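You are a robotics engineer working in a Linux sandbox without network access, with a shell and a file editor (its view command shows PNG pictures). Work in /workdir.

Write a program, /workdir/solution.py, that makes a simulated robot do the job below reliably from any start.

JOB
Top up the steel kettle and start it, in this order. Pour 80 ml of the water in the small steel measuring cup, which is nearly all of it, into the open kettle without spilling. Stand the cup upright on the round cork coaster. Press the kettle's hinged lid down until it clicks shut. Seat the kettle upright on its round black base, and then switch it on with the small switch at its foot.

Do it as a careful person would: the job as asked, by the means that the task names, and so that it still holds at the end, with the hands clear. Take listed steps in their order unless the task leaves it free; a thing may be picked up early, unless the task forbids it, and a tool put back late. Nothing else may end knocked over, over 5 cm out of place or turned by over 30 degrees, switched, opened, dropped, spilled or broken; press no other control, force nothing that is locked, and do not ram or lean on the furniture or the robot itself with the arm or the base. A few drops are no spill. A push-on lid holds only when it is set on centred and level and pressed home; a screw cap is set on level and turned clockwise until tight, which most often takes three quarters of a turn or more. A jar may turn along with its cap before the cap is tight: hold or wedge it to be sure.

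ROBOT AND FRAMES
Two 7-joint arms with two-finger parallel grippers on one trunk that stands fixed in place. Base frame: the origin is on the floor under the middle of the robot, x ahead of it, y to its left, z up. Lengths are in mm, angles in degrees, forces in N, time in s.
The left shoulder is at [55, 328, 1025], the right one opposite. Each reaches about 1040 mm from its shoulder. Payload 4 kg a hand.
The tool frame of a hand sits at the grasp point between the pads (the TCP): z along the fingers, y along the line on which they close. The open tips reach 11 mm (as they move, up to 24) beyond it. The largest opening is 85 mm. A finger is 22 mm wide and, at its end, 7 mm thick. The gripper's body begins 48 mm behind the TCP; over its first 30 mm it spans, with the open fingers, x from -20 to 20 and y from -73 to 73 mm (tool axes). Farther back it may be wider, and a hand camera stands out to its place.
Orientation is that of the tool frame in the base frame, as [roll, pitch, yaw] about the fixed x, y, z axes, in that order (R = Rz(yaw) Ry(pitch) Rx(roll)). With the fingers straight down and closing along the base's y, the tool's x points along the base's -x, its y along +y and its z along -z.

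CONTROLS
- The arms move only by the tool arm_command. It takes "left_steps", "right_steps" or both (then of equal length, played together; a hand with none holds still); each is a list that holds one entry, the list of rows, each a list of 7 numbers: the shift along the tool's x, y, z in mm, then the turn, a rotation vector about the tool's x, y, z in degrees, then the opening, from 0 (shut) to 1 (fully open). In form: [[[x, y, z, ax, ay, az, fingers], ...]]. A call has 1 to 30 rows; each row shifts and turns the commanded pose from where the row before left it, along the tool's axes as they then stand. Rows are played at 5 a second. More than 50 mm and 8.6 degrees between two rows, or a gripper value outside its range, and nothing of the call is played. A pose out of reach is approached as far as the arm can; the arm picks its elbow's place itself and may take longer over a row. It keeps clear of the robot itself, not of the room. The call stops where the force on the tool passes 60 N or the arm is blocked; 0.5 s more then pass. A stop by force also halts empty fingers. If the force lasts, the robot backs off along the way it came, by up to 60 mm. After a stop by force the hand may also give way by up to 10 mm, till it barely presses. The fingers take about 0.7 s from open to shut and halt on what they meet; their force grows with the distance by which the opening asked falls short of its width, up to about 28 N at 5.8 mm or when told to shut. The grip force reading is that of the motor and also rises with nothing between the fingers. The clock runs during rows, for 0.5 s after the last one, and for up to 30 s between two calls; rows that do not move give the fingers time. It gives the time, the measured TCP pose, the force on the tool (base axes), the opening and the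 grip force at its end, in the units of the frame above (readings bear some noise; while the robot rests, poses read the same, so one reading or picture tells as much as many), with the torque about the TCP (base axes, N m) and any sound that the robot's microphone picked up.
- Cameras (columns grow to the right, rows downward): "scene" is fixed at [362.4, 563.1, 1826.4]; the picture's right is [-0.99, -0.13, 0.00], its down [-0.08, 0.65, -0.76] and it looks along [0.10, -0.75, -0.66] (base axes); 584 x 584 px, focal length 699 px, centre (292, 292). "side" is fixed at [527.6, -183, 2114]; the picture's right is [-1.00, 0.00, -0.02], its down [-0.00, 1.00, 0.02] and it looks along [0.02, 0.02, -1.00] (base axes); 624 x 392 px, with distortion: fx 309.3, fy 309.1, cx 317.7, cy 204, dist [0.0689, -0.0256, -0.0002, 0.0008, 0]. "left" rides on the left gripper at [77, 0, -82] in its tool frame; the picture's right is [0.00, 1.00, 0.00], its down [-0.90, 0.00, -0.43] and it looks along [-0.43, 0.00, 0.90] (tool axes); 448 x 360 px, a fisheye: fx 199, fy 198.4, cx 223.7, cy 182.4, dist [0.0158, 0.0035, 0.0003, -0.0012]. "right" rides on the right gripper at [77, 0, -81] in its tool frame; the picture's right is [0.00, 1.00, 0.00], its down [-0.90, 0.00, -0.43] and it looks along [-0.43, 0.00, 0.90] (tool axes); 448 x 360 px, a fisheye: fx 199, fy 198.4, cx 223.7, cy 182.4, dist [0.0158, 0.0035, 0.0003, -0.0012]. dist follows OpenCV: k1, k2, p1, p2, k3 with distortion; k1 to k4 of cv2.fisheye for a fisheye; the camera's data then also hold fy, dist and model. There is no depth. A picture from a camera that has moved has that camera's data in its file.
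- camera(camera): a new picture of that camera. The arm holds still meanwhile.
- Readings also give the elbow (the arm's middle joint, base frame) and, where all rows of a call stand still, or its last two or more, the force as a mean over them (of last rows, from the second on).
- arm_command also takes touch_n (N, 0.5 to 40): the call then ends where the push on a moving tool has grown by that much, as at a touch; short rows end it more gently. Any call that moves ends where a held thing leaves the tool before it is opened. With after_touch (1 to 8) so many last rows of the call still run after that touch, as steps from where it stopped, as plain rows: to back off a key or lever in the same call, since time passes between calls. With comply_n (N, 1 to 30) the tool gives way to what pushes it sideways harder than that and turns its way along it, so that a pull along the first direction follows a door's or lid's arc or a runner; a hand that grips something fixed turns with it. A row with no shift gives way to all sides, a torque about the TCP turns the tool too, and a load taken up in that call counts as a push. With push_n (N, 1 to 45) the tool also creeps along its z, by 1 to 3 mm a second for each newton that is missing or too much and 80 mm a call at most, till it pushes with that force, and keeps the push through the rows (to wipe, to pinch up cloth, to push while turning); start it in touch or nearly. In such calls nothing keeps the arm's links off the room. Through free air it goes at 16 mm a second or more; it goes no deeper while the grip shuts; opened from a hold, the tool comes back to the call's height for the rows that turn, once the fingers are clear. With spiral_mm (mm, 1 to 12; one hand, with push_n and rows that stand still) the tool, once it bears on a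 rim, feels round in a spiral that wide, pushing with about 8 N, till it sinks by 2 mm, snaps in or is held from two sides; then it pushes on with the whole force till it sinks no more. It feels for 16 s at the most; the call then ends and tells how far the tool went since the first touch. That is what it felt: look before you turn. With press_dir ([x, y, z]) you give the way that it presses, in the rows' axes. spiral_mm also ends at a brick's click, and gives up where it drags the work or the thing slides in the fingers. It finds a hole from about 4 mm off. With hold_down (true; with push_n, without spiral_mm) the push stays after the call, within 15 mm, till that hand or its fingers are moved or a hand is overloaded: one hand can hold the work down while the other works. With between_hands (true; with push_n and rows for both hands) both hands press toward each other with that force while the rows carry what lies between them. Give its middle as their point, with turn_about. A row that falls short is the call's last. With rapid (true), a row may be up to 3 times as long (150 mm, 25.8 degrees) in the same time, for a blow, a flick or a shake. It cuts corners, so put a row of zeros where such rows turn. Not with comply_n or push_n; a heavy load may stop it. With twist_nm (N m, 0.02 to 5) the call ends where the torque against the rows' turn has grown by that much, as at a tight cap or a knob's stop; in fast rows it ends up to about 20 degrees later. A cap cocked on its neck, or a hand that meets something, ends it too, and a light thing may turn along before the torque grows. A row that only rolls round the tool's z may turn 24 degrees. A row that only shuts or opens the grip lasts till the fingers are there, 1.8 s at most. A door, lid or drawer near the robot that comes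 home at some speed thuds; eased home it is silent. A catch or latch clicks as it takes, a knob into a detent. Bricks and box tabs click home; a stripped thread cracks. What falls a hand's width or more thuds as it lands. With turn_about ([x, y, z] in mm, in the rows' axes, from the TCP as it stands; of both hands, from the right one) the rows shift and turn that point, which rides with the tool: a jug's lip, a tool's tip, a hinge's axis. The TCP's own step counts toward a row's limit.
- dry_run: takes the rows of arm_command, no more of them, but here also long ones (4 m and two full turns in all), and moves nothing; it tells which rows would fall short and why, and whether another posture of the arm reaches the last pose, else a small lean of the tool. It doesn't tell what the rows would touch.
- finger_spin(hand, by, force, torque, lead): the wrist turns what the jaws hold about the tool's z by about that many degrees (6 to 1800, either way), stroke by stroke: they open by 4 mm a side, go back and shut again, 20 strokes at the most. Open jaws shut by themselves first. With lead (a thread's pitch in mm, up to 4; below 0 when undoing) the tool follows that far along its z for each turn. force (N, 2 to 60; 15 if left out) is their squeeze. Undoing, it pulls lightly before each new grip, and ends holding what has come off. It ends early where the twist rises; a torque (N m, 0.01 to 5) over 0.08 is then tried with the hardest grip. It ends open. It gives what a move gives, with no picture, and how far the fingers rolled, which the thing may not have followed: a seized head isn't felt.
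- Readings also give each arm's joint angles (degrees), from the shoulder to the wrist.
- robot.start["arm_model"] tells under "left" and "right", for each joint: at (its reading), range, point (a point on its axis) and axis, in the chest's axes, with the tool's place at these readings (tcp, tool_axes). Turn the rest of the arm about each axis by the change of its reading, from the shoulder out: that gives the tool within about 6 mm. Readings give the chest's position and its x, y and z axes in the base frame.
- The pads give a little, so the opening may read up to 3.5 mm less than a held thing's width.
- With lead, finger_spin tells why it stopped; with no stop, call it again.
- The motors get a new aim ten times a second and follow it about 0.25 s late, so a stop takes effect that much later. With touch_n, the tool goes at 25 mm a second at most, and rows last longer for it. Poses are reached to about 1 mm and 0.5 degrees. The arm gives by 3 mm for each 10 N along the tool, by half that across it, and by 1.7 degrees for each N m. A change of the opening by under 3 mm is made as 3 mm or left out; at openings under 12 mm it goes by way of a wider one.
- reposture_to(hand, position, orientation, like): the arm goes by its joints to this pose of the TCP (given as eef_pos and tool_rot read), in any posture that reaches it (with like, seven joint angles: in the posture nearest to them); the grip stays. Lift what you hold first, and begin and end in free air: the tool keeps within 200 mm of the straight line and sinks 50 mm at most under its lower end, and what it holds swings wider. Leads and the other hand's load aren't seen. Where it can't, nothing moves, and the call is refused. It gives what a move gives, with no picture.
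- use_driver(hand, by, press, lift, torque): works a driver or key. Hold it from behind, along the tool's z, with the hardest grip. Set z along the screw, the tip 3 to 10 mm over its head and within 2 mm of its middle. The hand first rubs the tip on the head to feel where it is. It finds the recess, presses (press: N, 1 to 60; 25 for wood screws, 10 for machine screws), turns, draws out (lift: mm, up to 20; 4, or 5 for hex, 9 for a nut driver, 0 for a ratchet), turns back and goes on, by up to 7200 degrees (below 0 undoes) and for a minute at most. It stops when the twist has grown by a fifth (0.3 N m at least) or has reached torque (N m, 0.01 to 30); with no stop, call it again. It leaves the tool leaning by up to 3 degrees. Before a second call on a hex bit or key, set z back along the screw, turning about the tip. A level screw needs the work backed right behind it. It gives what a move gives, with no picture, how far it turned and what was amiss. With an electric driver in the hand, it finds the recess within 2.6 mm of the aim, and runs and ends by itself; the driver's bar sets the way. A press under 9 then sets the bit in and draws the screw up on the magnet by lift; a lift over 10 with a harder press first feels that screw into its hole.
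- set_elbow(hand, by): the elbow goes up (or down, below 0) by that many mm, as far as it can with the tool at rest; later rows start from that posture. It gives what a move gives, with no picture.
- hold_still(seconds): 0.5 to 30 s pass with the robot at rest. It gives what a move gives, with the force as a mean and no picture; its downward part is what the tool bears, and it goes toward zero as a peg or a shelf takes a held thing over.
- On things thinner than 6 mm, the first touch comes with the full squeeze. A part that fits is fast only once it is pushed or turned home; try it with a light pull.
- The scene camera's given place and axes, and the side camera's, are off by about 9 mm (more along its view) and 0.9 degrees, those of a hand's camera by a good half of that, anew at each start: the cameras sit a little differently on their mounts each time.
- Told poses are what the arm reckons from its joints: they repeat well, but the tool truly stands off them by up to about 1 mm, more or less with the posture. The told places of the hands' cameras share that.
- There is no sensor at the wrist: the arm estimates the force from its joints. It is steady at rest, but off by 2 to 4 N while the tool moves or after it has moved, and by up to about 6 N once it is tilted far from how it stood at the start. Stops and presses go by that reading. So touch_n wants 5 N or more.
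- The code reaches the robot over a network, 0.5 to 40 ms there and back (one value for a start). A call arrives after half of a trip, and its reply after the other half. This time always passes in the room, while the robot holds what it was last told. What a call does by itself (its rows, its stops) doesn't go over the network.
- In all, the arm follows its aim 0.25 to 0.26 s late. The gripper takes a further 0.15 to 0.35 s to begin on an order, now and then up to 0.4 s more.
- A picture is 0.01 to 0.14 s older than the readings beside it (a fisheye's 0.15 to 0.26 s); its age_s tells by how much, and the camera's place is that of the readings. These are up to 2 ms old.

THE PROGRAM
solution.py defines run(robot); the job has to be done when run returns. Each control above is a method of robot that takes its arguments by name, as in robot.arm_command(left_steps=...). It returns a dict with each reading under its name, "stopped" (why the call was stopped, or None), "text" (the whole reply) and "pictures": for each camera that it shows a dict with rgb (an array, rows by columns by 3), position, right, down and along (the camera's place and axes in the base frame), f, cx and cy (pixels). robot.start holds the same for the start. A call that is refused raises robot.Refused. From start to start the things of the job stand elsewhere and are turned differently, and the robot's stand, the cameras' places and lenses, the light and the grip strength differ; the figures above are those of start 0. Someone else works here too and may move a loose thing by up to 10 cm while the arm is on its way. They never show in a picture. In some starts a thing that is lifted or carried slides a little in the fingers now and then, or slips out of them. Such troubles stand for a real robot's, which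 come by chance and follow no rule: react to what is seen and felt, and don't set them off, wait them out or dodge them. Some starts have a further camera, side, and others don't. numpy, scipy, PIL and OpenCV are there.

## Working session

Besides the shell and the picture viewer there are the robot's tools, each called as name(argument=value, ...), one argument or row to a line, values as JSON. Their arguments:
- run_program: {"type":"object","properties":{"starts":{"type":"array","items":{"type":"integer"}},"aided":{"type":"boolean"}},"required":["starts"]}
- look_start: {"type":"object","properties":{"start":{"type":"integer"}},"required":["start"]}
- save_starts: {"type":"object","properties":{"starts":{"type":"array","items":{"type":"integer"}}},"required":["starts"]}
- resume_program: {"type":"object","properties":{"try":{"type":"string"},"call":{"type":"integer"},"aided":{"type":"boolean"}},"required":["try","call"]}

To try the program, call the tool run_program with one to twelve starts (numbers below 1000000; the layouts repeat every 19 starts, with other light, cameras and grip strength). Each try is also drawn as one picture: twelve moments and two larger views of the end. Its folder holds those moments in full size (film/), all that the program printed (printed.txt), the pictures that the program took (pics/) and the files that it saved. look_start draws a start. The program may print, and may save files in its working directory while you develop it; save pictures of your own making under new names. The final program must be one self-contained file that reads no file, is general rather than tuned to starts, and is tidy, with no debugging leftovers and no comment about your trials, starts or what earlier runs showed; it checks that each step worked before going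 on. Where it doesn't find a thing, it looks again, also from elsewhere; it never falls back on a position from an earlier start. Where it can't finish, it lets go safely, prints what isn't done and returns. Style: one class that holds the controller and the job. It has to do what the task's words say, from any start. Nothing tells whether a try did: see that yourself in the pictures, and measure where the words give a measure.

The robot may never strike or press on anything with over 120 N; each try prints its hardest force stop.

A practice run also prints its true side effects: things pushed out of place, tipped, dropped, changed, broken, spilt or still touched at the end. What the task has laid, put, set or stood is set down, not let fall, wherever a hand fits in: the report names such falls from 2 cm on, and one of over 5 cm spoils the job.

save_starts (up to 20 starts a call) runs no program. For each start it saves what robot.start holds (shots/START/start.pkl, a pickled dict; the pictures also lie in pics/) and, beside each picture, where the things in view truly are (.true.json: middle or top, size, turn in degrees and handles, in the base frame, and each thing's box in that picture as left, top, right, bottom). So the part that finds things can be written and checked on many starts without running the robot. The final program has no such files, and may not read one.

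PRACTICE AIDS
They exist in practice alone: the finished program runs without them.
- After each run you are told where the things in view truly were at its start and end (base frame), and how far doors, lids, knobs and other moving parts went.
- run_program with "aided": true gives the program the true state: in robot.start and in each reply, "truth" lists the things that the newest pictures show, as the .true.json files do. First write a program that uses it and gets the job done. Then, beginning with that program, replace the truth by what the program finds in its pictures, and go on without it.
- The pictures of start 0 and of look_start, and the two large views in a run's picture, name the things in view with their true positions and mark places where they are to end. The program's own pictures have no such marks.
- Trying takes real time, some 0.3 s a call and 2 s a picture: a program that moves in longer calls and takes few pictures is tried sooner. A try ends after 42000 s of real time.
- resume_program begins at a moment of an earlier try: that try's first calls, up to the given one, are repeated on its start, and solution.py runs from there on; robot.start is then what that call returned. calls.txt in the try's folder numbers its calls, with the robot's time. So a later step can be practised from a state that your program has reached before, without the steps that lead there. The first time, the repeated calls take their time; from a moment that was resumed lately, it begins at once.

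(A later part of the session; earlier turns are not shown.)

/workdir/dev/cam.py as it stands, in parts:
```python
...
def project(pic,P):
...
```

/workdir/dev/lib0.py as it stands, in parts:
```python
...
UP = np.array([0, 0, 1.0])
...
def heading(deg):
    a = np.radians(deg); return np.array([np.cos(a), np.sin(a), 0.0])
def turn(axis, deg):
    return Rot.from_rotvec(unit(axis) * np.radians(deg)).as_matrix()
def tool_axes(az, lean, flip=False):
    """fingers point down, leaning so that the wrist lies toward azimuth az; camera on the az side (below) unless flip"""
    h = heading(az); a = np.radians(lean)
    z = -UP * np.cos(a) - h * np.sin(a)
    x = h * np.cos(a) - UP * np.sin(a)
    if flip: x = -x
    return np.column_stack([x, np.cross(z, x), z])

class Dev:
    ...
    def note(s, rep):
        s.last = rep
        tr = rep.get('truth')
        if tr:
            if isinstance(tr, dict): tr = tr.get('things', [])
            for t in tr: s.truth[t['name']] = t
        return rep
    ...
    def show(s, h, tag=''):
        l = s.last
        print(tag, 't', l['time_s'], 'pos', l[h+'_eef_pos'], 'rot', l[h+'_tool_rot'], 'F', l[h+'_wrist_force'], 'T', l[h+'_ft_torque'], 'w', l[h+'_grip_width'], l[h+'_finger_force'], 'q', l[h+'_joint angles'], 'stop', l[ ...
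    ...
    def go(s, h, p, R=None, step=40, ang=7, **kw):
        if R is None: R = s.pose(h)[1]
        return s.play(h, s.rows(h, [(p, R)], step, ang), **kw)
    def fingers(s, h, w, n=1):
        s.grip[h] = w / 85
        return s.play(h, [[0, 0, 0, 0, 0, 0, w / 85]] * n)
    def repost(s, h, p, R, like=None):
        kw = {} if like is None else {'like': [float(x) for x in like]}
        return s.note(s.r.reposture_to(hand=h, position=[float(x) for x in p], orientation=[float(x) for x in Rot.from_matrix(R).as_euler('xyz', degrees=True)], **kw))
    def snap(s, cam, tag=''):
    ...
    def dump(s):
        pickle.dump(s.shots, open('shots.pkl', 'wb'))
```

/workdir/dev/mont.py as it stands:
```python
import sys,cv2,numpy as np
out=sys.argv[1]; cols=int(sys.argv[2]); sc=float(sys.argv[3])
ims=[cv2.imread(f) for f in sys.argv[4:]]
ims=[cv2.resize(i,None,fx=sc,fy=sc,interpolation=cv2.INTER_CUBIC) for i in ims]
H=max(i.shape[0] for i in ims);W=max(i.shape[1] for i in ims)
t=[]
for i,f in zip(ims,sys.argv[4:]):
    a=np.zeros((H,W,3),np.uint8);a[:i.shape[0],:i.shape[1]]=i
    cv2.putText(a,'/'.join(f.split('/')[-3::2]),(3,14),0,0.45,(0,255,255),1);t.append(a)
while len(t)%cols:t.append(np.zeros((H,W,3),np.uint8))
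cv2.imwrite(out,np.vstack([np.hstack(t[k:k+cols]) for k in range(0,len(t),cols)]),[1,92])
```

resume_program(
  try="003_start2",
  call=59,
  aided=true,
)

```text
start 2: the program ran to its end; ended at 105 s after 65 calls; force stops 0; side effects: none; picture: runs/006_start2/film.png
truly, at the start (base frame, mm): measuring cup middle [513.0, -23.0, 940.0], turned 94.0 degrees; kettle middle [511.0, -257.0, 1012.0], turned -176.0 degrees; cork coaster middle [454.0, 152.0, 916.0], turned -113.0 degrees; kettle lid middle [489.0, -259.0, 1170.0], turned to 81.9 degrees (shut 0.0, open 82.0); kettle base top [791.0, -366.0, 931.0], turned 180.0 degrees; kettle switch middle [481.0, -162.0, 936.0], turned to -0.0 degrees (shut 0.0, open 14.0); knotted salt sachet middle [475.0, 485.0, 955.0], turned 180.0 degrees; broccoli floret middle [682.0, 187.0, 1052.0], turned -104.0 degrees; blender base dial middle [667.0, -182.0, 984.0], turned to 0.0 degrees (shut 0.0, open 140.0); coffee maker brew button middle [410.0, -700.0, 1186.0], slid to -0.0 (shut 0.0, open 3.0); broccoli floret middle [702.0, 208.0, 1008.0], turned -107.0 degrees; broccoli floret middle [683.0, 151.0, 1013.0], turned -31.0 degrees; broccoli floret middle [741.0, 216.0, 1027.0], turned 177.0 degrees; broccoli floret middle [725.0, 164.0, 1038.0], turned 90.0 degrees; broccoli floret middle [707.0, 172.0, 971.0], turned 115.0 degrees; broccoli floret middle [712.0, 116.0, 1032.0], turned -129.0 degrees
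truly, at the end (base frame, mm): measuring cup middle [513.0, -23.0, 940.0], turned 94.0 degrees; kettle middle [500.0, -258.0, 1012.0], turned -176.0 degrees; cork coaster middle [454.0, 152.0, 916.0], turned -113.0 degrees; kettle lid middle [528.0, -256.0, 1113.0], turned to -0.0 degrees (shut 0.0, open 82.0); kettle base top [791.0, -366.0, 931.0], turned 180.0 degrees; kettle switch middle [470.0, -163.0, 936.0], turned to 0.0 degrees (shut 0.0, open 14.0); knotted salt sachet middle [475.0, 485.0, 955.0], turned 180.0 degrees; blender base dial middle [667.0, -182.0, 984.0], turned to 0.0 degrees (shut 0.0, open 140.0); broccoli floret middle [682.0, 187.0, 1052.0], turned -104.0 degrees; broccoli floret middle [702.0, 208.0, 1008.0], turned -107.0 degrees; blender base middle [765.0, -165.0, 996.0], turned -80.0 degrees; broccoli floret middle [683.0, 151.0, 1013.0], turned -31.0 degrees; broccoli floret middle [711.0, 71.0, 1022.0], turned 12.0 degrees; broccoli floret middle [741.0, 216.0, 1027.0], turned 177.0 degrees; broccoli floret middle [725.0, 164.0, 1038.0], turned 90.0 degrees; broccoli floret middle [707.0, 172.0, 971.0], turned 115.0 degrees
truly, parts that move: kettle lid turns from 0 (shut) to 82 (open) degrees: 81.9 at the start, -0 to 81.9 on the way, -0 at the end; kettle switch turns from 0 (shut) to 14 (open) degrees: -0 at the start, -0 to -0 on the way, 0 at the end; blender base dial turns from 0 (shut) to 140 (open) degrees: 0 at the start, 0 to 0 on the way, 0 at the end; coffee maker brew button slides from 0 (shut) to 3 (open) mm: -0 at the start, -0 to -0 on the way, -0 at the end
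w': -175.0, 'tilt': 2, 'foot_top_z': [957.0, 1162.0]}
 t 83.4 pos [443.0, -261.7, 1094.9] rot [89.6, -1.3, 33.8] F [0.9, -1.3, -1.9] T [0.71, 0.33, -0.15] w 25.8 44.8 q [-96.4, -41.9, -136.5, 116.1, 63.0, 75.7, -53.4] stop None []
    T kettle {'centre': [500.0, -258.0, 1013.0], 'yaw': -176.0, 'tilt': 1, 'foot_top_z': [914.0, 1112.0]}
    T kettle {'centre': [501.0, -258.0, 1012.0], 'yaw': -176.0, 'tilt': 0, 'foot_top_z': [914.0, 1110.0]}
GRASP 15 75 86 179 [9.45518576e-01 3.25568154e-01 2.14478618e-16]
 t 90.0 pos [446.8, -262.5, 1093.2] rot [104.6, -0.1, 19.0] F [0.3, -1.6, 0.6] T [0.27, 0.06, 0.16] w 55.8 0.0 q [-105.5, -37.5, -138.3, 99.4, 47.2, 83.1, -34.9] stop None []
 t 91.3 pos [446.7, -262.4, 1092.9] rot [104.7, -0.4, 19.0] F [0.6, -1.8, 0.9] T [0.37, -0.07, 0.16] w 24.1 44.4 q [-105.4, -37.5, -138.2, 99.5, 47.1, 83.1, -35.1] stop None []
    T kettle {'centre': [501.0, -258.0, 1012.0], 'yaw': -176.0, 'tilt': 0, 'foot_top_z': [914.0, 1110.0]}
10 t 92.5 pos [446.9, -262.1, 1100.4] rot [105.4, 1.4, 19.1] F [0.1, -2.0, -13.4] T [0.09, 0.62, 0.21] w 24.1 45.1 q [-105.6, -36.6, -138.2, 98.4, 46.9, 84.0, -32.1] stop None []
    T kettle {'centre': [497.0, -258.0, 1017.0], 'yaw': -176.0, 'tilt': 3, 'foot_top_z': [914.0, 1120.0]}
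25 t 94.0 pos [446.3, -261.7, 1120.4] rot [104.7, -0.9, 19.0] F [1.1, -1.4, -12.4] T [0.36, 1.12, -0.11] w 24.1 45.1 q [-104.4, -35.0, -137.1, 97.6, 48.1, 85.6, -32.6] stop None []
    T kettle {'centre': [499.0, -257.0, 1039.0], 'yaw': -176.0, 'tilt': 1, 'foot_top_z': [939.0, 1138.0]}
50 t 95.6 pos [446.9, -261.8, 1143.2] rot [105.0, -0.6, 19.0] F [1.1, -1.1, -14.4] T [0.08, 1.04, -0.02] w 24.1 45.0 q [-104.2, -33.0, -136.6, 95.5, 49.0, 87.8, -29.5] stop None []
    T kettle {'centre': [499.0, -257.0, 1061.0], 'yaw': -176.0, 'tilt': 1, 'foot_top_z': [960.0, 1162.0]}
 t 99.1 pos [446.7, -261.4, 1143.0] rot [105.0, -0.3, 19.0] F [0.9, -1.3, -14.1] T [0.11, 0.98, 0.01] w 24.1 44.1 q [-104.2, -33.1, -136.7, 95.4, 49.0, 87.9, -29.2] stop None []
    T kettle {'centre': [499.0, -257.0, 1061.0], 'yaw': -176.0, 'tilt': 1, 'foot_top_z': [960.0, 1162.0]}
 t 101.8 pos [446.6, -261.6, 1094.4] rot [104.6, -1.0, 18.9] F [0.1, -1.2, -6.1] T [0.29, 0.31, 0.02] w 24.1 44.5 q [-105.1, -37.5, -137.8, 99.3, 47.0, 83.1, -35.5] stop None []
    T kettle {'centre': [500.0, -257.0, 1013.0], 'yaw': -176.0, 'tilt': 0, 'foot_top_z': [914.0, 1112.0]}
    T kettle {'centre': [500.0, -258.0, 1012.0], 'yaw': -176.0, 'tilt': 0, 'foot_top_z': [914.0, 1110.0]}
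```

```bash
cd /workdir; cut -c1-210 runs/006_start2/printed.txt | head -62
```

```text
GRASP 15 90 86 179 [9.45518576e-01 3.25568154e-01 2.22044605e-16]
 t 49.2 pos [400.0, -159.5, 1250.4] rot [89.4, 0.3, 18.9] F [2.1, -2.5, 1.5] T [0.27, -0.02, -0.21] w 70.4 0.1 q [-89.1, -45.0, -120.6, 78.7, 49.4, 102.1, -12.3] stop None []
 t 53.3 pos [450.4, -260.7, 1092.8] rot [90.0, 0.1, 19.2] F [1.1, -0.6, 2.5] T [0.34, 0.11, -0.13] w 55.1 0.1 q [-97.1, -54.1, -122.4, 101.2, 44.4, 76.6, -33.6] stop None []
 t 54.8 pos [450.2, -260.4, 1093.0] rot [90.4, 1.4, 19.2] F [1.5, -0.8, 3.9] T [0.33, 0.82, -0.2] w 24.5 44.9 q [-97.2, -53.7, -122.7, 101.1, 44.5, 76.8, -32.3] stop None []
    T kettle {'centre': [503.0, -257.0, 1012.0], 'yaw': -176.0, 'tilt': 0, 'foot_top_z': [914.0, 1110.0]}
10 t 56.0 pos [449.2, -260.3, 1102.3] rot [89.7, -0.4, 18.9] F [1.3, -0.4, -13.6] T [0.08, 0.83, -0.19] w 24.5 44.6 q [-97.0, -53.2, -122.3, 100.8, 45.2, 77.7, -33.5] stop None []
    T kettle {'centre': [505.0, -257.0, 1023.0], 'yaw': -177.0, 'tilt': 2, 'foot_top_z': [921.0, 1125.0]}
25 t 57.4 pos [450.0, -260.8, 1117.8] rot [89.8, -0.8, 19.0] F [0.9, -2.6, -14.0] T [0.04, 0.87, -0.05] w 24.5 44.2 q [-96.4, -51.8, -121.0, 100.2, 45.8, 78.4, -32.1] stop None []
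    T kettle {'centre': [506.0, -258.0, 1039.0], 'yaw': -177.0, 'tilt': 2, 'foot_top_z': [937.0, 1141.0]}
50 t 59.1 pos [449.3, -261.9, 1143.0] rot [89.7, -0.2, 19.4] F [1.3, -0.9, -12.6] T [0.31, 1.01, -0.14] w 24.5 44.2 q [-96.0, -48.3, -121.1, 99.7, 48.6, 80.4, -30.2] stop None []
    T kettle {'centre': [505.0, -259.0, 1064.0], 'yaw': -176.0, 'tilt': 2, 'foot_top_z': [962.0, 1165.0]}
 t 62.7 pos [449.3, -261.8, 1142.8] rot [89.7, -0.1, 19.4] F [1.3, -0.9, -12.6] T [0.3, 1.01, -0.14] w 24.5 44.9 q [-96.1, -48.3, -121.2, 99.7, 48.6, 80.4, -30.2] stop None []
    T kettle {'centre': [505.0, -259.0, 1063.0], 'yaw': -176.0, 'tilt': 2, 'foot_top_z': [962.0, 1165.0]}
 t 65.4 pos [450.3, -260.1, 1093.5] rot [90.3, 0.0, 18.9] F [1.1, 0.9, -10.9] T [0.42, 0.99, -0.19] w 24.5 45.2 q [-97.5, -53.7, -122.9, 100.8, 44.5, 77.2, -33.6] stop None []
    T kettle {'centre': [506.0, -257.0, 1014.0], 'yaw': -177.0, 'tilt': 2, 'foot_top_z': [913.0, 1115.0]}
    T kettle {'centre': [504.0, -257.0, 1012.0], 'yaw': -176.0, 'tilt': 0, 'foot_top_z': [914.0, 1110.0]}
GRASP 30 90 92 179 [8.29037573e-01 5.59192903e-01 2.22044605e-16]
 t 71.7 pos [443.6, -261.9, 1093.1] rot [90.4, 0.1, 34.1] F [1.3, -2.2, 2.8] T [0.48, 0.3, 0.04] w 54.7 0.0 q [-96.3, -41.5, -136.3, 116.3, 62.9, 75.0, -51.7] stop None []
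 t 73.1 pos [444.3, -261.2, 1092.8] rot [90.1, -0.5, 34.0] F [2.5, -0.9, 2.8] T [0.56, -0.14, -0.02] w 26.5 44.7 q [-96.2, -41.9, -136.1, 116.1, 62.8, 74.9, -52.4] stop None []
    T kettle {'centre': [503.0, -257.0, 1012.0], 'yaw': -176.0, 'tilt': 0, 'foot_top_z': [914.0, 1110.0]}
10 t 74.2 pos [443.0, -261.3, 1100.9] rot [90.6, 1.1, 34.0] F [1.4, -3.2, -9.2] T [0.32, 0.3, 0.12] w 25.8 44.8 q [-95.7, -40.3, -135.7, 115.8, 62.8, 75.7, -49.3] stop None []
    T kettle {'centre': [497.0, -258.0, 1017.0], 'yaw': -176.0, 'tilt': 3, 'foot_top_z': [913.0, 1121.0]}
25 t 75.8 pos [444.4, -261.0, 1120.0] rot [89.7, -0.1, 34.2] F [1.5, -0.7, -12.4] T [0.14, 0.88, -0.11] w 25.8 44.5 q [-95.2, -38.5, -135.1, 115.2, 64.3, 77.4, -48.9] stop None []
    T kettle {'centre': [499.0, -258.0, 1037.0], 'yaw': -175.0, 'tilt': 2, 'foot_top_z': [933.0, 1140.0]}
50 t 77.3 pos [443.4, -261.4, 1142.8] rot [89.7, -0.5, 34.2] F [0.8, -0.8, -13.1] T [0.18, 1.03, 0.01] w 25.8 45.0 q [-93.7, -35.7, -133.3, 114.2, 65.0, 78.9, -45.9] stop None []
    T kettle {'centre': [499.0, -258.0, 1060.0], 'yaw': -175.0, 'tilt': 2, 'foot_top_z': [957.0, 1162.0]}
 t 80.8 pos [443.4, -261.6, 1142.6] rot [89.7, -0.4, 34.1] F [0.8, -0.8, -13.2] T [0.18, 1.02, 0.01] w 25.8 45.1 q [-93.7, -35.8, -133.3, 114.2, 65.0, 78.9, -45.9] stop None []
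    T kettle {'centre': [499.0, -258.0, 1059.0], 'yaw': -175.0, 'tilt': 2, 'foot_top_z': [957.0, 1162.0]}
 t 83.4 pos [443.0, -261.7, 1094.9] rot [89.6, -1.3, 33.8] F [0.9, -1.3, -1.9] T [0.71, 0.33, -0.15] w 25.8 44.8 q [-96.4, -41.9, -136.5, 116.1, 63.0, 75.7, -53.4] stop None []
    T kettle {'centre': [500.0, -258.0, 1013.0], 'yaw': -176.0, 'tilt': 1, 'foot_top_z': [914.0, 1112.0]}
    T kettle {'centre': [501.0, -258.0, 1012.0], 'yaw': -176.0, 'tilt': 0, 'foot_top_z': [914.0, 1110.0]}
GRASP 15 75 86 179 [9.45518576e-01 3.25568154e-01 2.14478618e-16]
 t 90.0 pos [446.8, -262.5, 1093.2] rot [104.6, -0.1, 19.0] F [0.3, -1.6, 0.6] T [0.27, 0.06, 0.16] w 55.8 0.0 q [-105.5, -37.5, -138.3, 99.4, 47.2, 83.1, -34.9] stop None []
 t 91.3 pos [446.7, -262.4, 1092.9] rot [104.7, -0.4, 19.0] F [0.6, -1.8, 0.9] T [0.37, -0.07, 0.16] w 24.1 44.4 q [-105.4, -37.5, -138.2, 99.5, 47.1, 83.1, -35.1] stop None []
    T kettle {'centre': [501.0, -258.0, 1012.0], 'yaw': -176.0, 'tilt': 0, 'foot_top_z': [914.0, 1110.0]}
10 t 92.5 pos [446.9, -262.1, 1100.4] rot [105.4, 1.4, 19.1] F [0.1, -2.0, -13.4] T [0.09, 0.62, 0.21] w 24.1 45.1 q [-105.6, -36.6, -138.2, 98.4, 46.9, 84.0, -32.1] stop None []
    T kettle {'centre': [497.0, -258.0, 1017.0], 'yaw': -176.0, 'tilt': 3, 'foot_top_z': [914.0, 1120.0]}
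25 t 94.0 pos [446.3, -261.7, 1120.4] rot [104.7, -0.9, 19.0] F [1.1, -1.4, -12.4] T [0.36, 1.12, -0.11] w 24.1 45.1 q [-104.4, -35.0, -137.1, 97.6, 48.1, 85.6, -32.6] stop None []
    T kettle {'centre': [499.0, -257.0, 1039.0], 'yaw': -176.0, 'tilt': 1, 'foot_top_z': [939.0, 1138.0]}
50 t 95.6 pos [446.9, -261.8, 1143.2] rot [105.0, -0.6, 19.0] F [1.1, -1.1, -14.4] T [0.08, 1.04, -0.02] w 24.1 45.0 q [-104.2, -33.0, -136.6, 95.5, 49.0, 87.8, -29.5] stop None []
    T kettle {'centre': [499.0, -257.0, 1061.0], 'yaw': -176.0, 'tilt': 1, 'foot_top_z': [960.0, 1162.0]}
 t 99.1 pos [446.7, -261.4, 1143.0] rot [105.0, -0.3, 19.0] F [0.9, -1.3, -14.1] T [0.11, 0.98, 0.01] w 24.1 44.1 q [-104.2, -33.1, -136.7, 95.4, 49.0, 87.9, -29.2] stop None []
    T kettle {'centre': [499.0, -257.0, 1061.0], 'yaw': -176.0, 'tilt': 1, 'foot_top_z': [960.0, 1162.0]}
 t 101.8 pos [446.6, -261.6, 1094.4] rot [104.6, -1.0, 18.9] F [0.1, -1.2, -6.1] T [0.29, 0.31, 0.02] w 24.1 44.5 q [-105.1, -37.5, -137.8, 99.3, 47.0, 83.1, -35.5] stop None []
    T kettle {'centre': [500.0, -257.0, 1013.0], 'yaw': -176.0, 'tilt': 0, 'foot_top_z': [914.0, 1112.0]}
    T kettle {'centre': [500.0, -258.0, 1012.0], 'yaw': -176.0, 'tilt': 0, 'foot_top_z': [914.0, 1110.0]}
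```

```bash
cd /workdir; ls runs/006_start2/pics/*right.png | wc -l; python3 dev/mont.py dev/a.jpg 3 1.4 $(ls runs/006_start2/pics/*right.png | sed -n '2,3p;5p;14,15p;17p') $(ls runs/006_start2/pics/*scene.png | tail -1)
```

```text
19
```

View /workdir/dev/a.jpg

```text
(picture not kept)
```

```bash
cd /workdir; python3 - <<'E'
import sys;sys.path.insert(0,'dev')
from cam import *
from lib0 import heading,UP
t=[]
def sect(pic,c,u,v,r0=-60,r1=140,z0=-60,z1=60,k=4):
    rs=np.arange(r0,r1,1/k);zs=np.arange(z1,z0,-1/k)
    Z,Rr=np.meshgrid(zs,rs,indexing='ij')
    uv=project(pic,c+Rr[...,None]*u+Z[...,None]*v).astype(np.float32)
    im=cv2.remap(pic['rgb'],uv[...,0],uv[...,1],cv2.INTER_CUBIC)[...,::-1].copy()
    for r in range(r0,r1,20): cv2.line(im,(int((r-r0)*k),0),(int((r-r0)*k),2000),(255,100,0),1);cv2.putText(im,str(r),(int((r-r0)*k),10),0,.35,(0,0,255))
    for z in range(z0,z1,20): cv2.line(im,(0,int((z1-z)*k)),(2000,int((z1-z)*k)),(255,100,0),1);cv2.putText(im,str(z),(0,int((z1-z)*k)),0,.35,(0,0,255))
    return im
S=pickle.load(open('runs/002_start2/shots.pkl','rb'))
k=S[0]['truth']['measuring cup'];u=heading(k['yaw']);c=np.array(k['centre'])-43.5*u;c[2]=965;v=heading(k['yaw']+90)
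for i in (0,4,6,5): t.append(sect(S[i]['pic'],c,u,v))
cv2.imwrite('dev/a.jpg',np.vstack([np.hstack(t[:2]),np.hstack(t[2:])]))
E
cat > dev/e6.py <<'E'
def tr(d,names=('measuring cup','kettle')):
    for n in names:
        t=d.truth.get(n)
        if t: print('    T',n,{k:t[k] for k in t if k not in ('name','size','handles','box')})
def run(robot):
    d = Dev(robot)
    try:
        h='left'
        p,R=d.pose(h); d.go(h,p+[0,0,100])
        k=d.truth['kettle']; H=k['yaw']; K=np.array(k['centre'])-31.5*heading(H); K[2]=1110
        t=d.truth['measuring cup']; yaw=t['yaw']; u=heading(yaw); c=np.array(t['centre'])-43.5*u; c[2]=966
        lean=50
        R=tool_axes(yaw,lean,True); g=c+u*75-UP*2-R[:,2]*8
        d.repost(h,g-R[:,2]*60+UP*130,R,[40,10,0,110,0,50,0]); d.show(h); d.snap(h)
        d.go(h,g-R[:,2]*60,R); d.fingers(h,45); d.snap(h); d.go(h,g,R,step=20); d.show(h); d.snap(h)
        d.fingers(h,0); d.show(h); d.snap(h); tr(d)
        d.go(h,g+UP*30,R,step=6); d.show(h); d.snap(h); tr(d)
        off=R.T@(g-c); Rc=np.column_stack([u,np.cross(UP,u),UP]); Rrel=Rc.T@R; off=Rc.T@(g-c)
        def pose(lip,az,beta,tilt):
            # az: handle azimuth, lip at az+beta
            w=heading(az+beta); C=turn(np.cross(UP,w),tilt)@turn(UP,az)
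            rim=lip-C@heading(beta)*39
            return rim+C@off, C@Rrel
        az=H-90+20; beta=90
        w=heading(az+beta)
        lip=K-w*15-heading(H)*5
        d.go(h,g+UP*240,R,step=15); d.show(h)
        d.go(h,*pose(lip+UP*70,az,beta,0),step=15,ang=4); d.show(h); d.snap(h); d.snap('scene'); tr(d)
        for tilt in (15,25,30,35,40,50,60,70,80,90,100):
            z=max(20,70-tilt*1.0)
            d.go(h,*pose(lip+UP*z,az,beta,tilt),step=10,ang=1.5); d.note(robot.hold_still(seconds=1)); d.show(h,tilt); d.snap(h); tr(d,['measuring cup'])
            if tilt in (50,100): d.snap('scene')
        print(d.last['text'])
        for tilt in (70,40,0):
            d.go(h,*pose(lip+UP*max(20,70-tilt),az,beta,tilt),step=10,ang=5)
        d.snap(h); tr(d)
    finally:
        d.dump()
E
cat dev/lib0.py dev/e6.py > solution.py
```

```text
(no output)
```

View /workdir/dev/a.jpg

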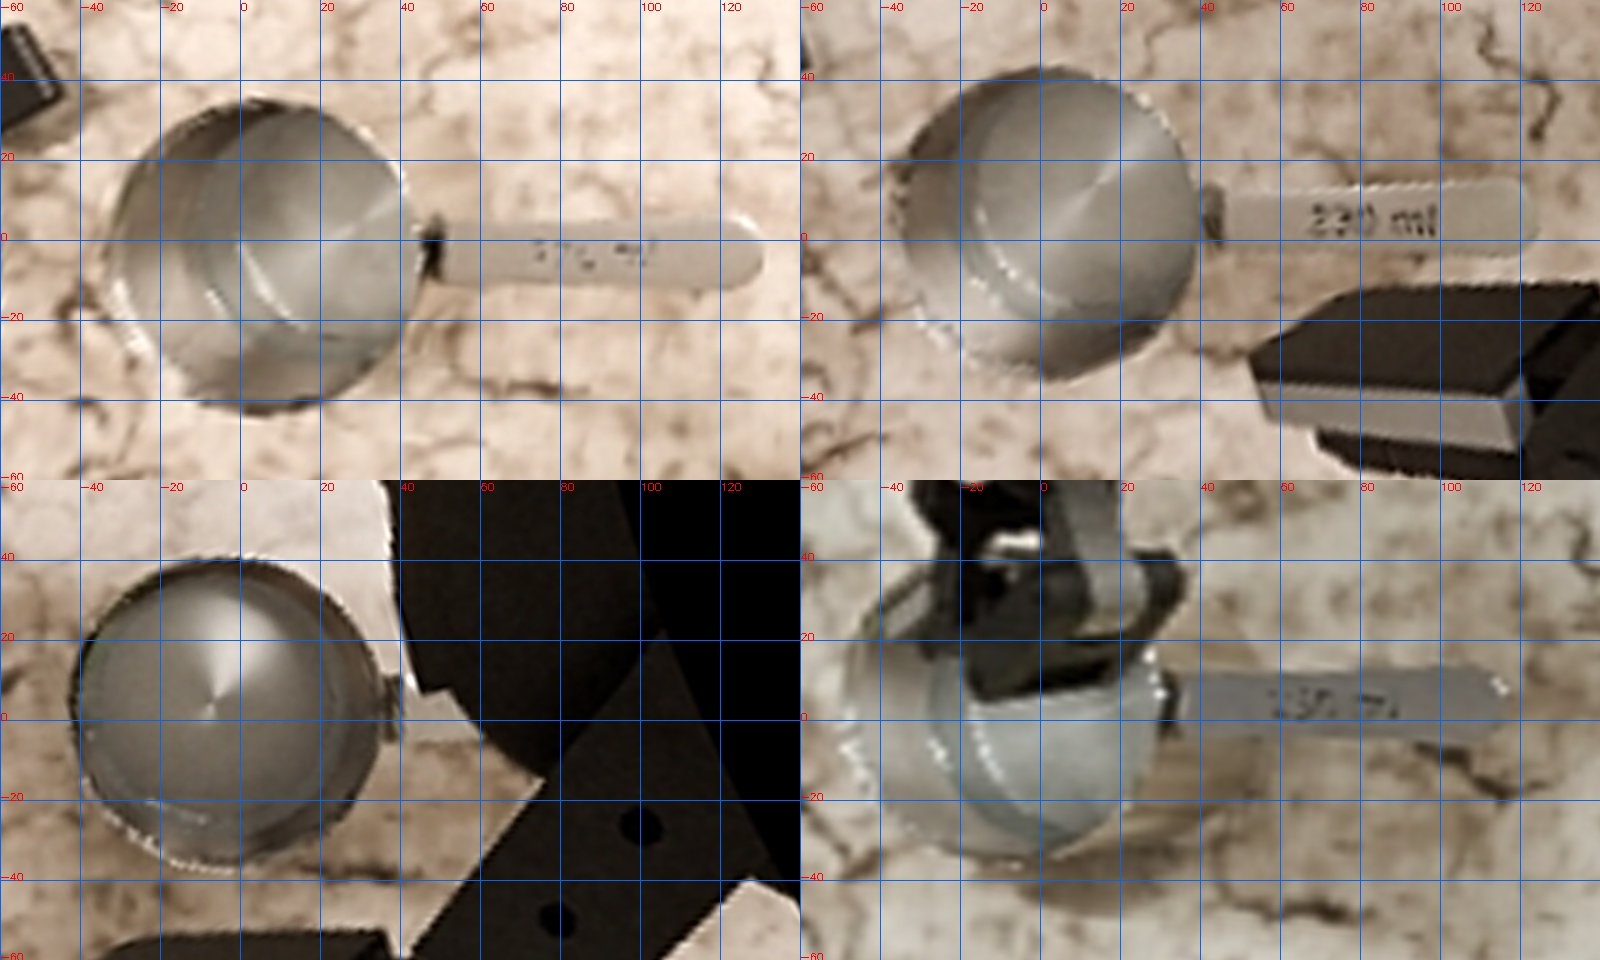

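run_program(
  starts=[2],
  aided=true,
)

```text
start 2: the program ran to its end; ended at 69 s after 55 calls; force stops 0; side effects: measuring cup is still touched; picture: runs/007_start2/film.png
truly, at the start (base frame, mm): measuring cup middle [513.0, -23.0, 940.0], turned 94.0 degrees; kettle middle [511.0, -257.0, 1012.0], turned -176.0 degrees; cork coaster middle [454.0, 152.0, 916.0], turned -113.0 degrees; kettle lid middle [489.0, -259.0, 1170.0], turned to 81.9 degrees (shut 0.0, open 82.0); kettle base top [791.0, -366.0, 931.0], turned 180.0 degrees; kettle switch middle [481.0, -162.0, 936.0], turned to -0.0 degrees (shut 0.0, open 14.0); knotted salt sachet middle [475.0, 485.0, 955.0], turned 180.0 degrees; broccoli floret middle [682.0, 187.0, 1052.0], turned -104.0 degrees; blender base dial middle [667.0, -182.0, 984.0], turned to 0.0 degrees (shut 0.0, open 140.0); coffee maker brew button middle [410.0, -700.0, 1186.0], slid to -0.0 (shut 0.0, open 3.0); broccoli floret middle [702.0, 208.0, 1008.0], turned -107.0 degrees; broccoli floret middle [683.0, 151.0, 1013.0], turned -31.0 degrees; broccoli floret middle [741.0, 216.0, 1027.0], turned 177.0 degrees; broccoli floret middle [725.0, 164.0, 1038.0], turned 90.0 degrees; broccoli floret middle [707.0, 172.0, 971.0], turned 115.0 degrees; broccoli floret middle [712.0, 116.0, 1032.0], turned -129.0 degrees
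truly, at the end (base frame, mm): measuring cup middle [578.0, -196.0, 1160.0], turned 114.0 degrees; kettle middle [511.0, -257.0, 1012.0], turned -177.0 degrees; cork coaster middle [454.0, 152.0, 916.0], turned -113.0 degrees; kettle lid middle [489.0, -259.0, 1170.0], turned to 81.8 degrees (shut 0.0, open 82.0); kettle base top [791.0, -366.0, 931.0], turned 180.0 degrees; kettle switch middle [481.0, -162.0, 936.0], turned to 0.0 degrees (shut 0.0, open 14.0); blender base dial middle [667.0, -182.0, 984.0], turned to 0.0 degrees (shut 0.0, open 140.0); blender base middle [765.0, -165.0, 996.0], turned -80.0 degrees; broccoli floret middle [741.0, 44.0, 1037.0], turned 105.0 degrees; broccoli floret middle [711.0, 71.0, 1022.0], turned 12.0 degrees; broccoli floret middle [774.0, 46.0, 1005.0], turned -75.0 degrees; broccoli floret middle [712.0, 116.0, 1032.0], turned -129.0 degrees; broccoli floret middle [730.0, 72.0, 981.0], turned -123.0 degrees; broccoli floret middle [700.0, 107.0, 988.0], turned 165.0 degrees; broccoli floret middle [752.0, 115.0, 1035.0], turned -165.0 degrees; coffee maker brew button middle [410.0, -700.0, 1186.0], slid to -0.0 (shut 0.0, open 3.0)
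truly, parts that move: kettle lid turns from 0 (shut) to 82 (open) degrees: 81.9 at the start, 81.8 to 81.9 on the way, 81.8 at the end; kettle switch turns from 0 (shut) to 14 (open) degrees: -0 at the start, -0 to -0 on the way, 0 at the end; blender base dial turns from 0 (shut) to 140 (open) degrees: 0 at the start, 0 to 0 on the way, 0 at the end; coffee maker brew button slides from 0 (shut) to 3 (open) mm: -0 at the start, -0 to -0 on the way, -0 at the end
p_z': [1094.0, 1200.0]}
60 t 45.5 pos [543.9, -167.4, 1164.6] rot [-110.9, -22.3, -111.8] F [0.2, 1.7, -0.4] T [-0.28, 0.2, -0.24] w 18.4 44.2 q [102.1, 33.2, 70.7, 100.4, 58.1, -7.0, -22.6] stop None []
    T measuring cup {'centre': [577.0, -196.0, 1153.0], 'yaw': 108.0, 'tilt': 59, 'foot_top_z': [1101.0, 1204.0]}
70 t 51.6 pos [537.1, -170.0, 1167.5] rot [-103.2, -15.3, -114.3] F [-0.3, 2.1, -1.8] T [-0.39, -0.07, -0.24] w 18.4 44.2 q [105.0, 36.3, 71.1, 104.3, -5.4, -11.6, 44.2] stop None []
    T measuring cup {'centre': [572.0, -198.0, 1160.0], 'yaw': 107.0, 'tilt': 69, 'foot_top_z': [1110.0, 1209.0]}
80 t 56.4 pos [531.8, -172.7, 1169.4] rot [-96.4, -7.5, -115.3] F [1.1, 1.2, -1.1] T [-0.33, -0.1, -0.37] w 18.4 44.7 q [104.1, 37.1, 65.3, 107.0, -31.2, -22.2, 75.9] stop None []
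    T measuring cup {'centre': [568.0, -200.0, 1166.0], 'yaw': 107.0, 'tilt': 79, 'foot_top_z': [1121.0, 1210.0]}
90 t 59.8 pos [525.0, -175.5, 1168.9] rot [-89.8, -0.2, -116.0] F [1.3, 2.5, 0.7] T [-0.21, 0.18, -0.48] w 18.4 45.0 q [101.0, 38.0, 57.4, 109.9, -37.0, -35.7, 87.7] stop None []
    T measuring cup {'centre': [562.0, -202.0, 1169.0], 'yaw': 107.0, 'tilt': 89, 'foot_top_z': [1129.0, 1209.0]}
100 t 63.2 pos [518.8, -178.3, 1167.7] rot [-83.7, 7.6, -115.8] F [0.4, 1.8, -2.5] T [-0.3, -0.23, -0.34] w 18.4 44.4 q [97.7, 40.0, 51.4, 111.9, -37.4, -47.4, 94.3] stop None []
    T measuring cup {'centre': [555.0, -205.0, 1172.0], 'yaw': 107.0, 'tilt': 99, 'foot_top_z': [1127.0, 1216.0]}
time_s: 63.2
left_eef_pos: [518.8, -178.3, 1167.7]
left_tool_rot: [-83.7, 7.6, -115.8]
left_wrist_force: [0.4, 1.8, -2.5]
left_mean force: [0.47, 1.88, -2.56]
left_ft_torque: [-0.3, -0.23, -0.34]
left_grip_width: 18.4
left_finger_force: 44.4
left_joint angles: [97.7, 40.0, 51.4, 111.9, -37.4, -47.4, 94.3]
left_elbow: [30.9, 57.1, 1343.9]
right_eef_pos: [373.1, -335.0, 1129.3]
right_tool_rot: [179.9, 0.0, -180.0]
right_wrist_force: [-0.4, -1.6, -0.2]
right_mean force: [-0.42, -1.64, -0.17]
right_ft_torque: [0.32, -0.02, 0.02]
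right_grip_width: 85.3
right_finger_force: 0.1
right_joint angles: [-109.3, -21.0, -77.1, 89.9, -20.7, 94.8, -148.8]
right_elbow: [101.9, -177.9, 1414.9]
chest position: [-0.1, -0.1, 1024.8]
chest axes: [[1.0, 0.0, 0.0], [0.0, 1.0, 0.0], [0.0, 0.0, 1.0]]
    T measuring cup {'centre': [578.0, -196.0, 1160.0], 'yaw': 114.0, 'tilt': 7, 'foot_top_z': [1123.0, 1196.0]}
    T kettle {'centre': [511.0, -257.0, 1012.0], 'yaw': -177.0, 'tilt': 0, 'foot_top_z': [914.0, 1110.0]}
```

```bash
cd /workdir; cut -c1-210 runs/007_start2/printed.txt | head -28; python3 dev/mont.py dev/a.jpg 4 1.1 $(ls runs/007_start2/pics/*left.png | sed -n '2,21p') 
```

```text
 t 8.4 pos [507.3, 60.4, 1137.5] rot [179.9, -49.9, -86.0] F [-1.0, -0.5, 1.0] T [0.06, -0.05, -0.04] w 85.3 0.0 q [-34.5, 29.9, -62.1, 86.8, -22.4, 57.9, 75.9] stop None []
 t 12.2 pos [511.1, 14.2, 969.2] rot [179.8, -50.0, -86.0] F [-0.2, -1.9, -0.7] T [-0.07, -0.12, 0.0] w 45.2 0.0 q [-24.6, 44.8, -57.0, 101.7, -19.5, 31.0, 85.2] stop None []
 t 14.2 pos [511.1, 14.4, 969.2] rot [179.9, -50.0, -85.7] F [-0.6, -1.0, 0.6] T [0.01, -0.15, -0.06] w 18.4 44.5 q [-24.7, 44.6, -57.1, 102.0, -19.6, 30.6, 85.1] stop None []
    T measuring cup {'centre': [513.0, -23.0, 940.0], 'yaw': 94.0, 'tilt': 0, 'foot_top_z': [914.0, 966.0]}
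    T kettle {'centre': [511.0, -257.0, 1012.0], 'yaw': -176.0, 'tilt': 0, 'foot_top_z': [914.0, 1110.0]}
 t 15.8 pos [510.7, 14.9, 999.6] rot [-179.4, -50.1, -86.7] F [-0.8, -0.1, 0.2] T [0.27, -0.19, 0.01] w 18.4 45.0 q [-25.6, 41.6, -58.1, 99.9, -20.0, 34.6, 83.3] stop None []
    T measuring cup {'centre': [513.0, -22.0, 971.0], 'yaw': 93.0, 'tilt': 0, 'foot_top_z': [944.0, 997.0]}
    T kettle {'centre': [511.0, -257.0, 1012.0], 'yaw': -176.0, 'tilt': 0, 'foot_top_z': [914.0, 1110.0]}
 t 19.1 pos [510.8, 14.3, 1209.5] rot [179.8, -49.8, -85.9] F [-2.2, -1.1, -1.2] T [0.12, -0.31, 0.15] w 18.4 44.7 q [-24.6, 27.4, -58.9, 73.9, -20.6, 65.1, 65.0] stop None []
 t 22.2 pos [565.1, -158.1, 1183.2] rot [179.8, -49.9, -65.7] F [-1.5, 0.1, 0.7] T [0.19, -0.12, 0.13] w 18.4 44.3 q [12.9, 29.1, -36.8, 68.6, -5.4, 41.3, 29.6] stop None []
    T measuring cup {'centre': [579.0, -192.0, 1154.0], 'yaw': 114.0, 'tilt': 0, 'foot_top_z': [1128.0, 1180.0]}
    T kettle {'centre': [511.0, -257.0, 1012.0], 'yaw': -176.0, 'tilt': 0, 'foot_top_z': [914.0, 1110.0]}
15 t 26.5 pos [561.1, -159.8, 1178.2] rot [-157.6, -48.0, -83.0] F [-1.5, 2.0, 0.5] T [-0.02, -0.1, -0.04] w 18.4 44.9 q [20.0, 24.0, -30.0, 76.7, 4.9, 30.8, 27.8] stop None []
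    T measuring cup {'centre': [582.0, -191.0, 1150.0], 'yaw': 114.0, 'tilt': 15, 'foot_top_z': [1115.0, 1185.0]}
25 t 30.1 pos [559.2, -159.4, 1174.5] rot [-143.9, -43.9, -92.8] F [0.3, 0.9, -1.5] T [-0.1, 0.13, -0.12] w 18.4 44.2 q [28.8, 21.1, -21.1, 82.2, 15.3, 24.0, 22.2] stop None []
    T measuring cup {'centre': [584.0, -189.0, 1148.0], 'yaw': 114.0, 'tilt': 25, 'foot_top_z': [1108.0, 1188.0]}
30 t 32.9 pos [557.3, -161.6, 1172.4] rot [-138.2, -41.5, -96.7] F [-0.4, 1.0, -0.9] T [-0.13, 0.04, -0.16] w 18.4 44.5 q [34.8, 20.0, -15.0, 84.6, 21.6, 21.0, 17.7] stop None []
    T measuring cup {'centre': [585.0, -190.0, 1147.0], 'yaw': 114.0, 'tilt': 30, 'foot_top_z': [1104.0, 1189.0]}
35 t 35.8 pos [555.3, -162.1, 1170.8] rot [-132.4, -39.5, -100.4] F [-0.6, 0.5, 2.5] T [-0.41, 0.14, -0.41] w 18.4 44.7 q [42.5, 18.9, -6.5, 88.0, 29.3, 16.6, 11.1] stop None []
    T measuring cup {'centre': [585.0, -190.0, 1148.0], 'yaw': 114.0, 'tilt': 35, 'foot_top_z': [1103.0, 1192.0]}
40 t 38.6 pos [554.1, -162.3, 1167.0] rot [-127.1, -35.4, -103.5] F [0.6, 1.4, 2.8] T [-0.14, 0.3, -0.18] w 18.4 45.0 q [53.3, 18.7, 5.2, 90.6, 39.6, 14.1, 2.5] stop None []
    T measuring cup {'centre': [584.0, -191.0, 1147.0], 'yaw': 111.0, 'tilt': 40, 'foot_top_z': [1098.0, 1196.0]}
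50 t 42.1 pos [548.6, -165.0, 1162.1] rot [-118.4, -29.6, -108.5] F [0.7, 1.8, 2.5] T [-0.32, 0.06, -0.28] w 18.4 44.5 q [80.2, 21.4, 37.7, 96.5, 59.4, 5.2, -18.5] stop None []
    T measuring cup {'centre': [580.0, -194.0, 1147.0], 'yaw': 109.0, 'tilt': 49, 'foot_top_z': [1094.0, 1200.0]}
60 t 45.5 pos [543.9, -167.4, 1164.6] rot [-110.9, -22.3, -111.8] F [0.2, 1.7, -0.4] T [-0.28, 0.2, -0.24] w 18.4 44.2 q [102.1, 33.2, 70.7, 100.4, 58.1, -7.0, -22.6] stop None []
    T measuring cup {'centre': [577.0, -196.0, 1153.0], 'yaw': 108.0, 'tilt': 59, 'foot_top_z': [1101.0, 1204.0]}
70 t 51.6 pos [537.1, -170.0, 1167.5] rot [-103.2, -15.3, -114.3] F [-0.3, 2.1, -1.8] T [-0.39, -0.07, -0.24] w 18.4 44.2 q [105.0, 36.3, 71.1, 104.3, -5.4, -11.6, 44.2] stop None []
    T measuring cup {'centre': [572.0, -198.0, 1160.0], 'yaw': 107.0, 'tilt': 69, 'foot_top_z': [1110.0, 1209.0]}
```

View /workdir/dev/a.jpg

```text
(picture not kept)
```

```bash
cd /workdir; python3 - <<'E'
import cv2,numpy as np
t=[]
for n in ('007','009','014','018','022','026','029','033','036','040','044','065'):
    im=cv2.imread(f'runs/007_start2/pics/{n}_left.png')[85:205,165:295]
    im=cv2.resize(im,None,fx=3.6,fy=3.6,interpolation=cv2.INTER_CUBIC);cv2.putText(im,n,(3,14),0,.5,(0,255,255));t.append(im)
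cv2.imwrite('dev/a.png',np.vstack([np.hstack(t[i:i+4]) for i in (0,4,8)]))
E
```

```text
(no output)
```

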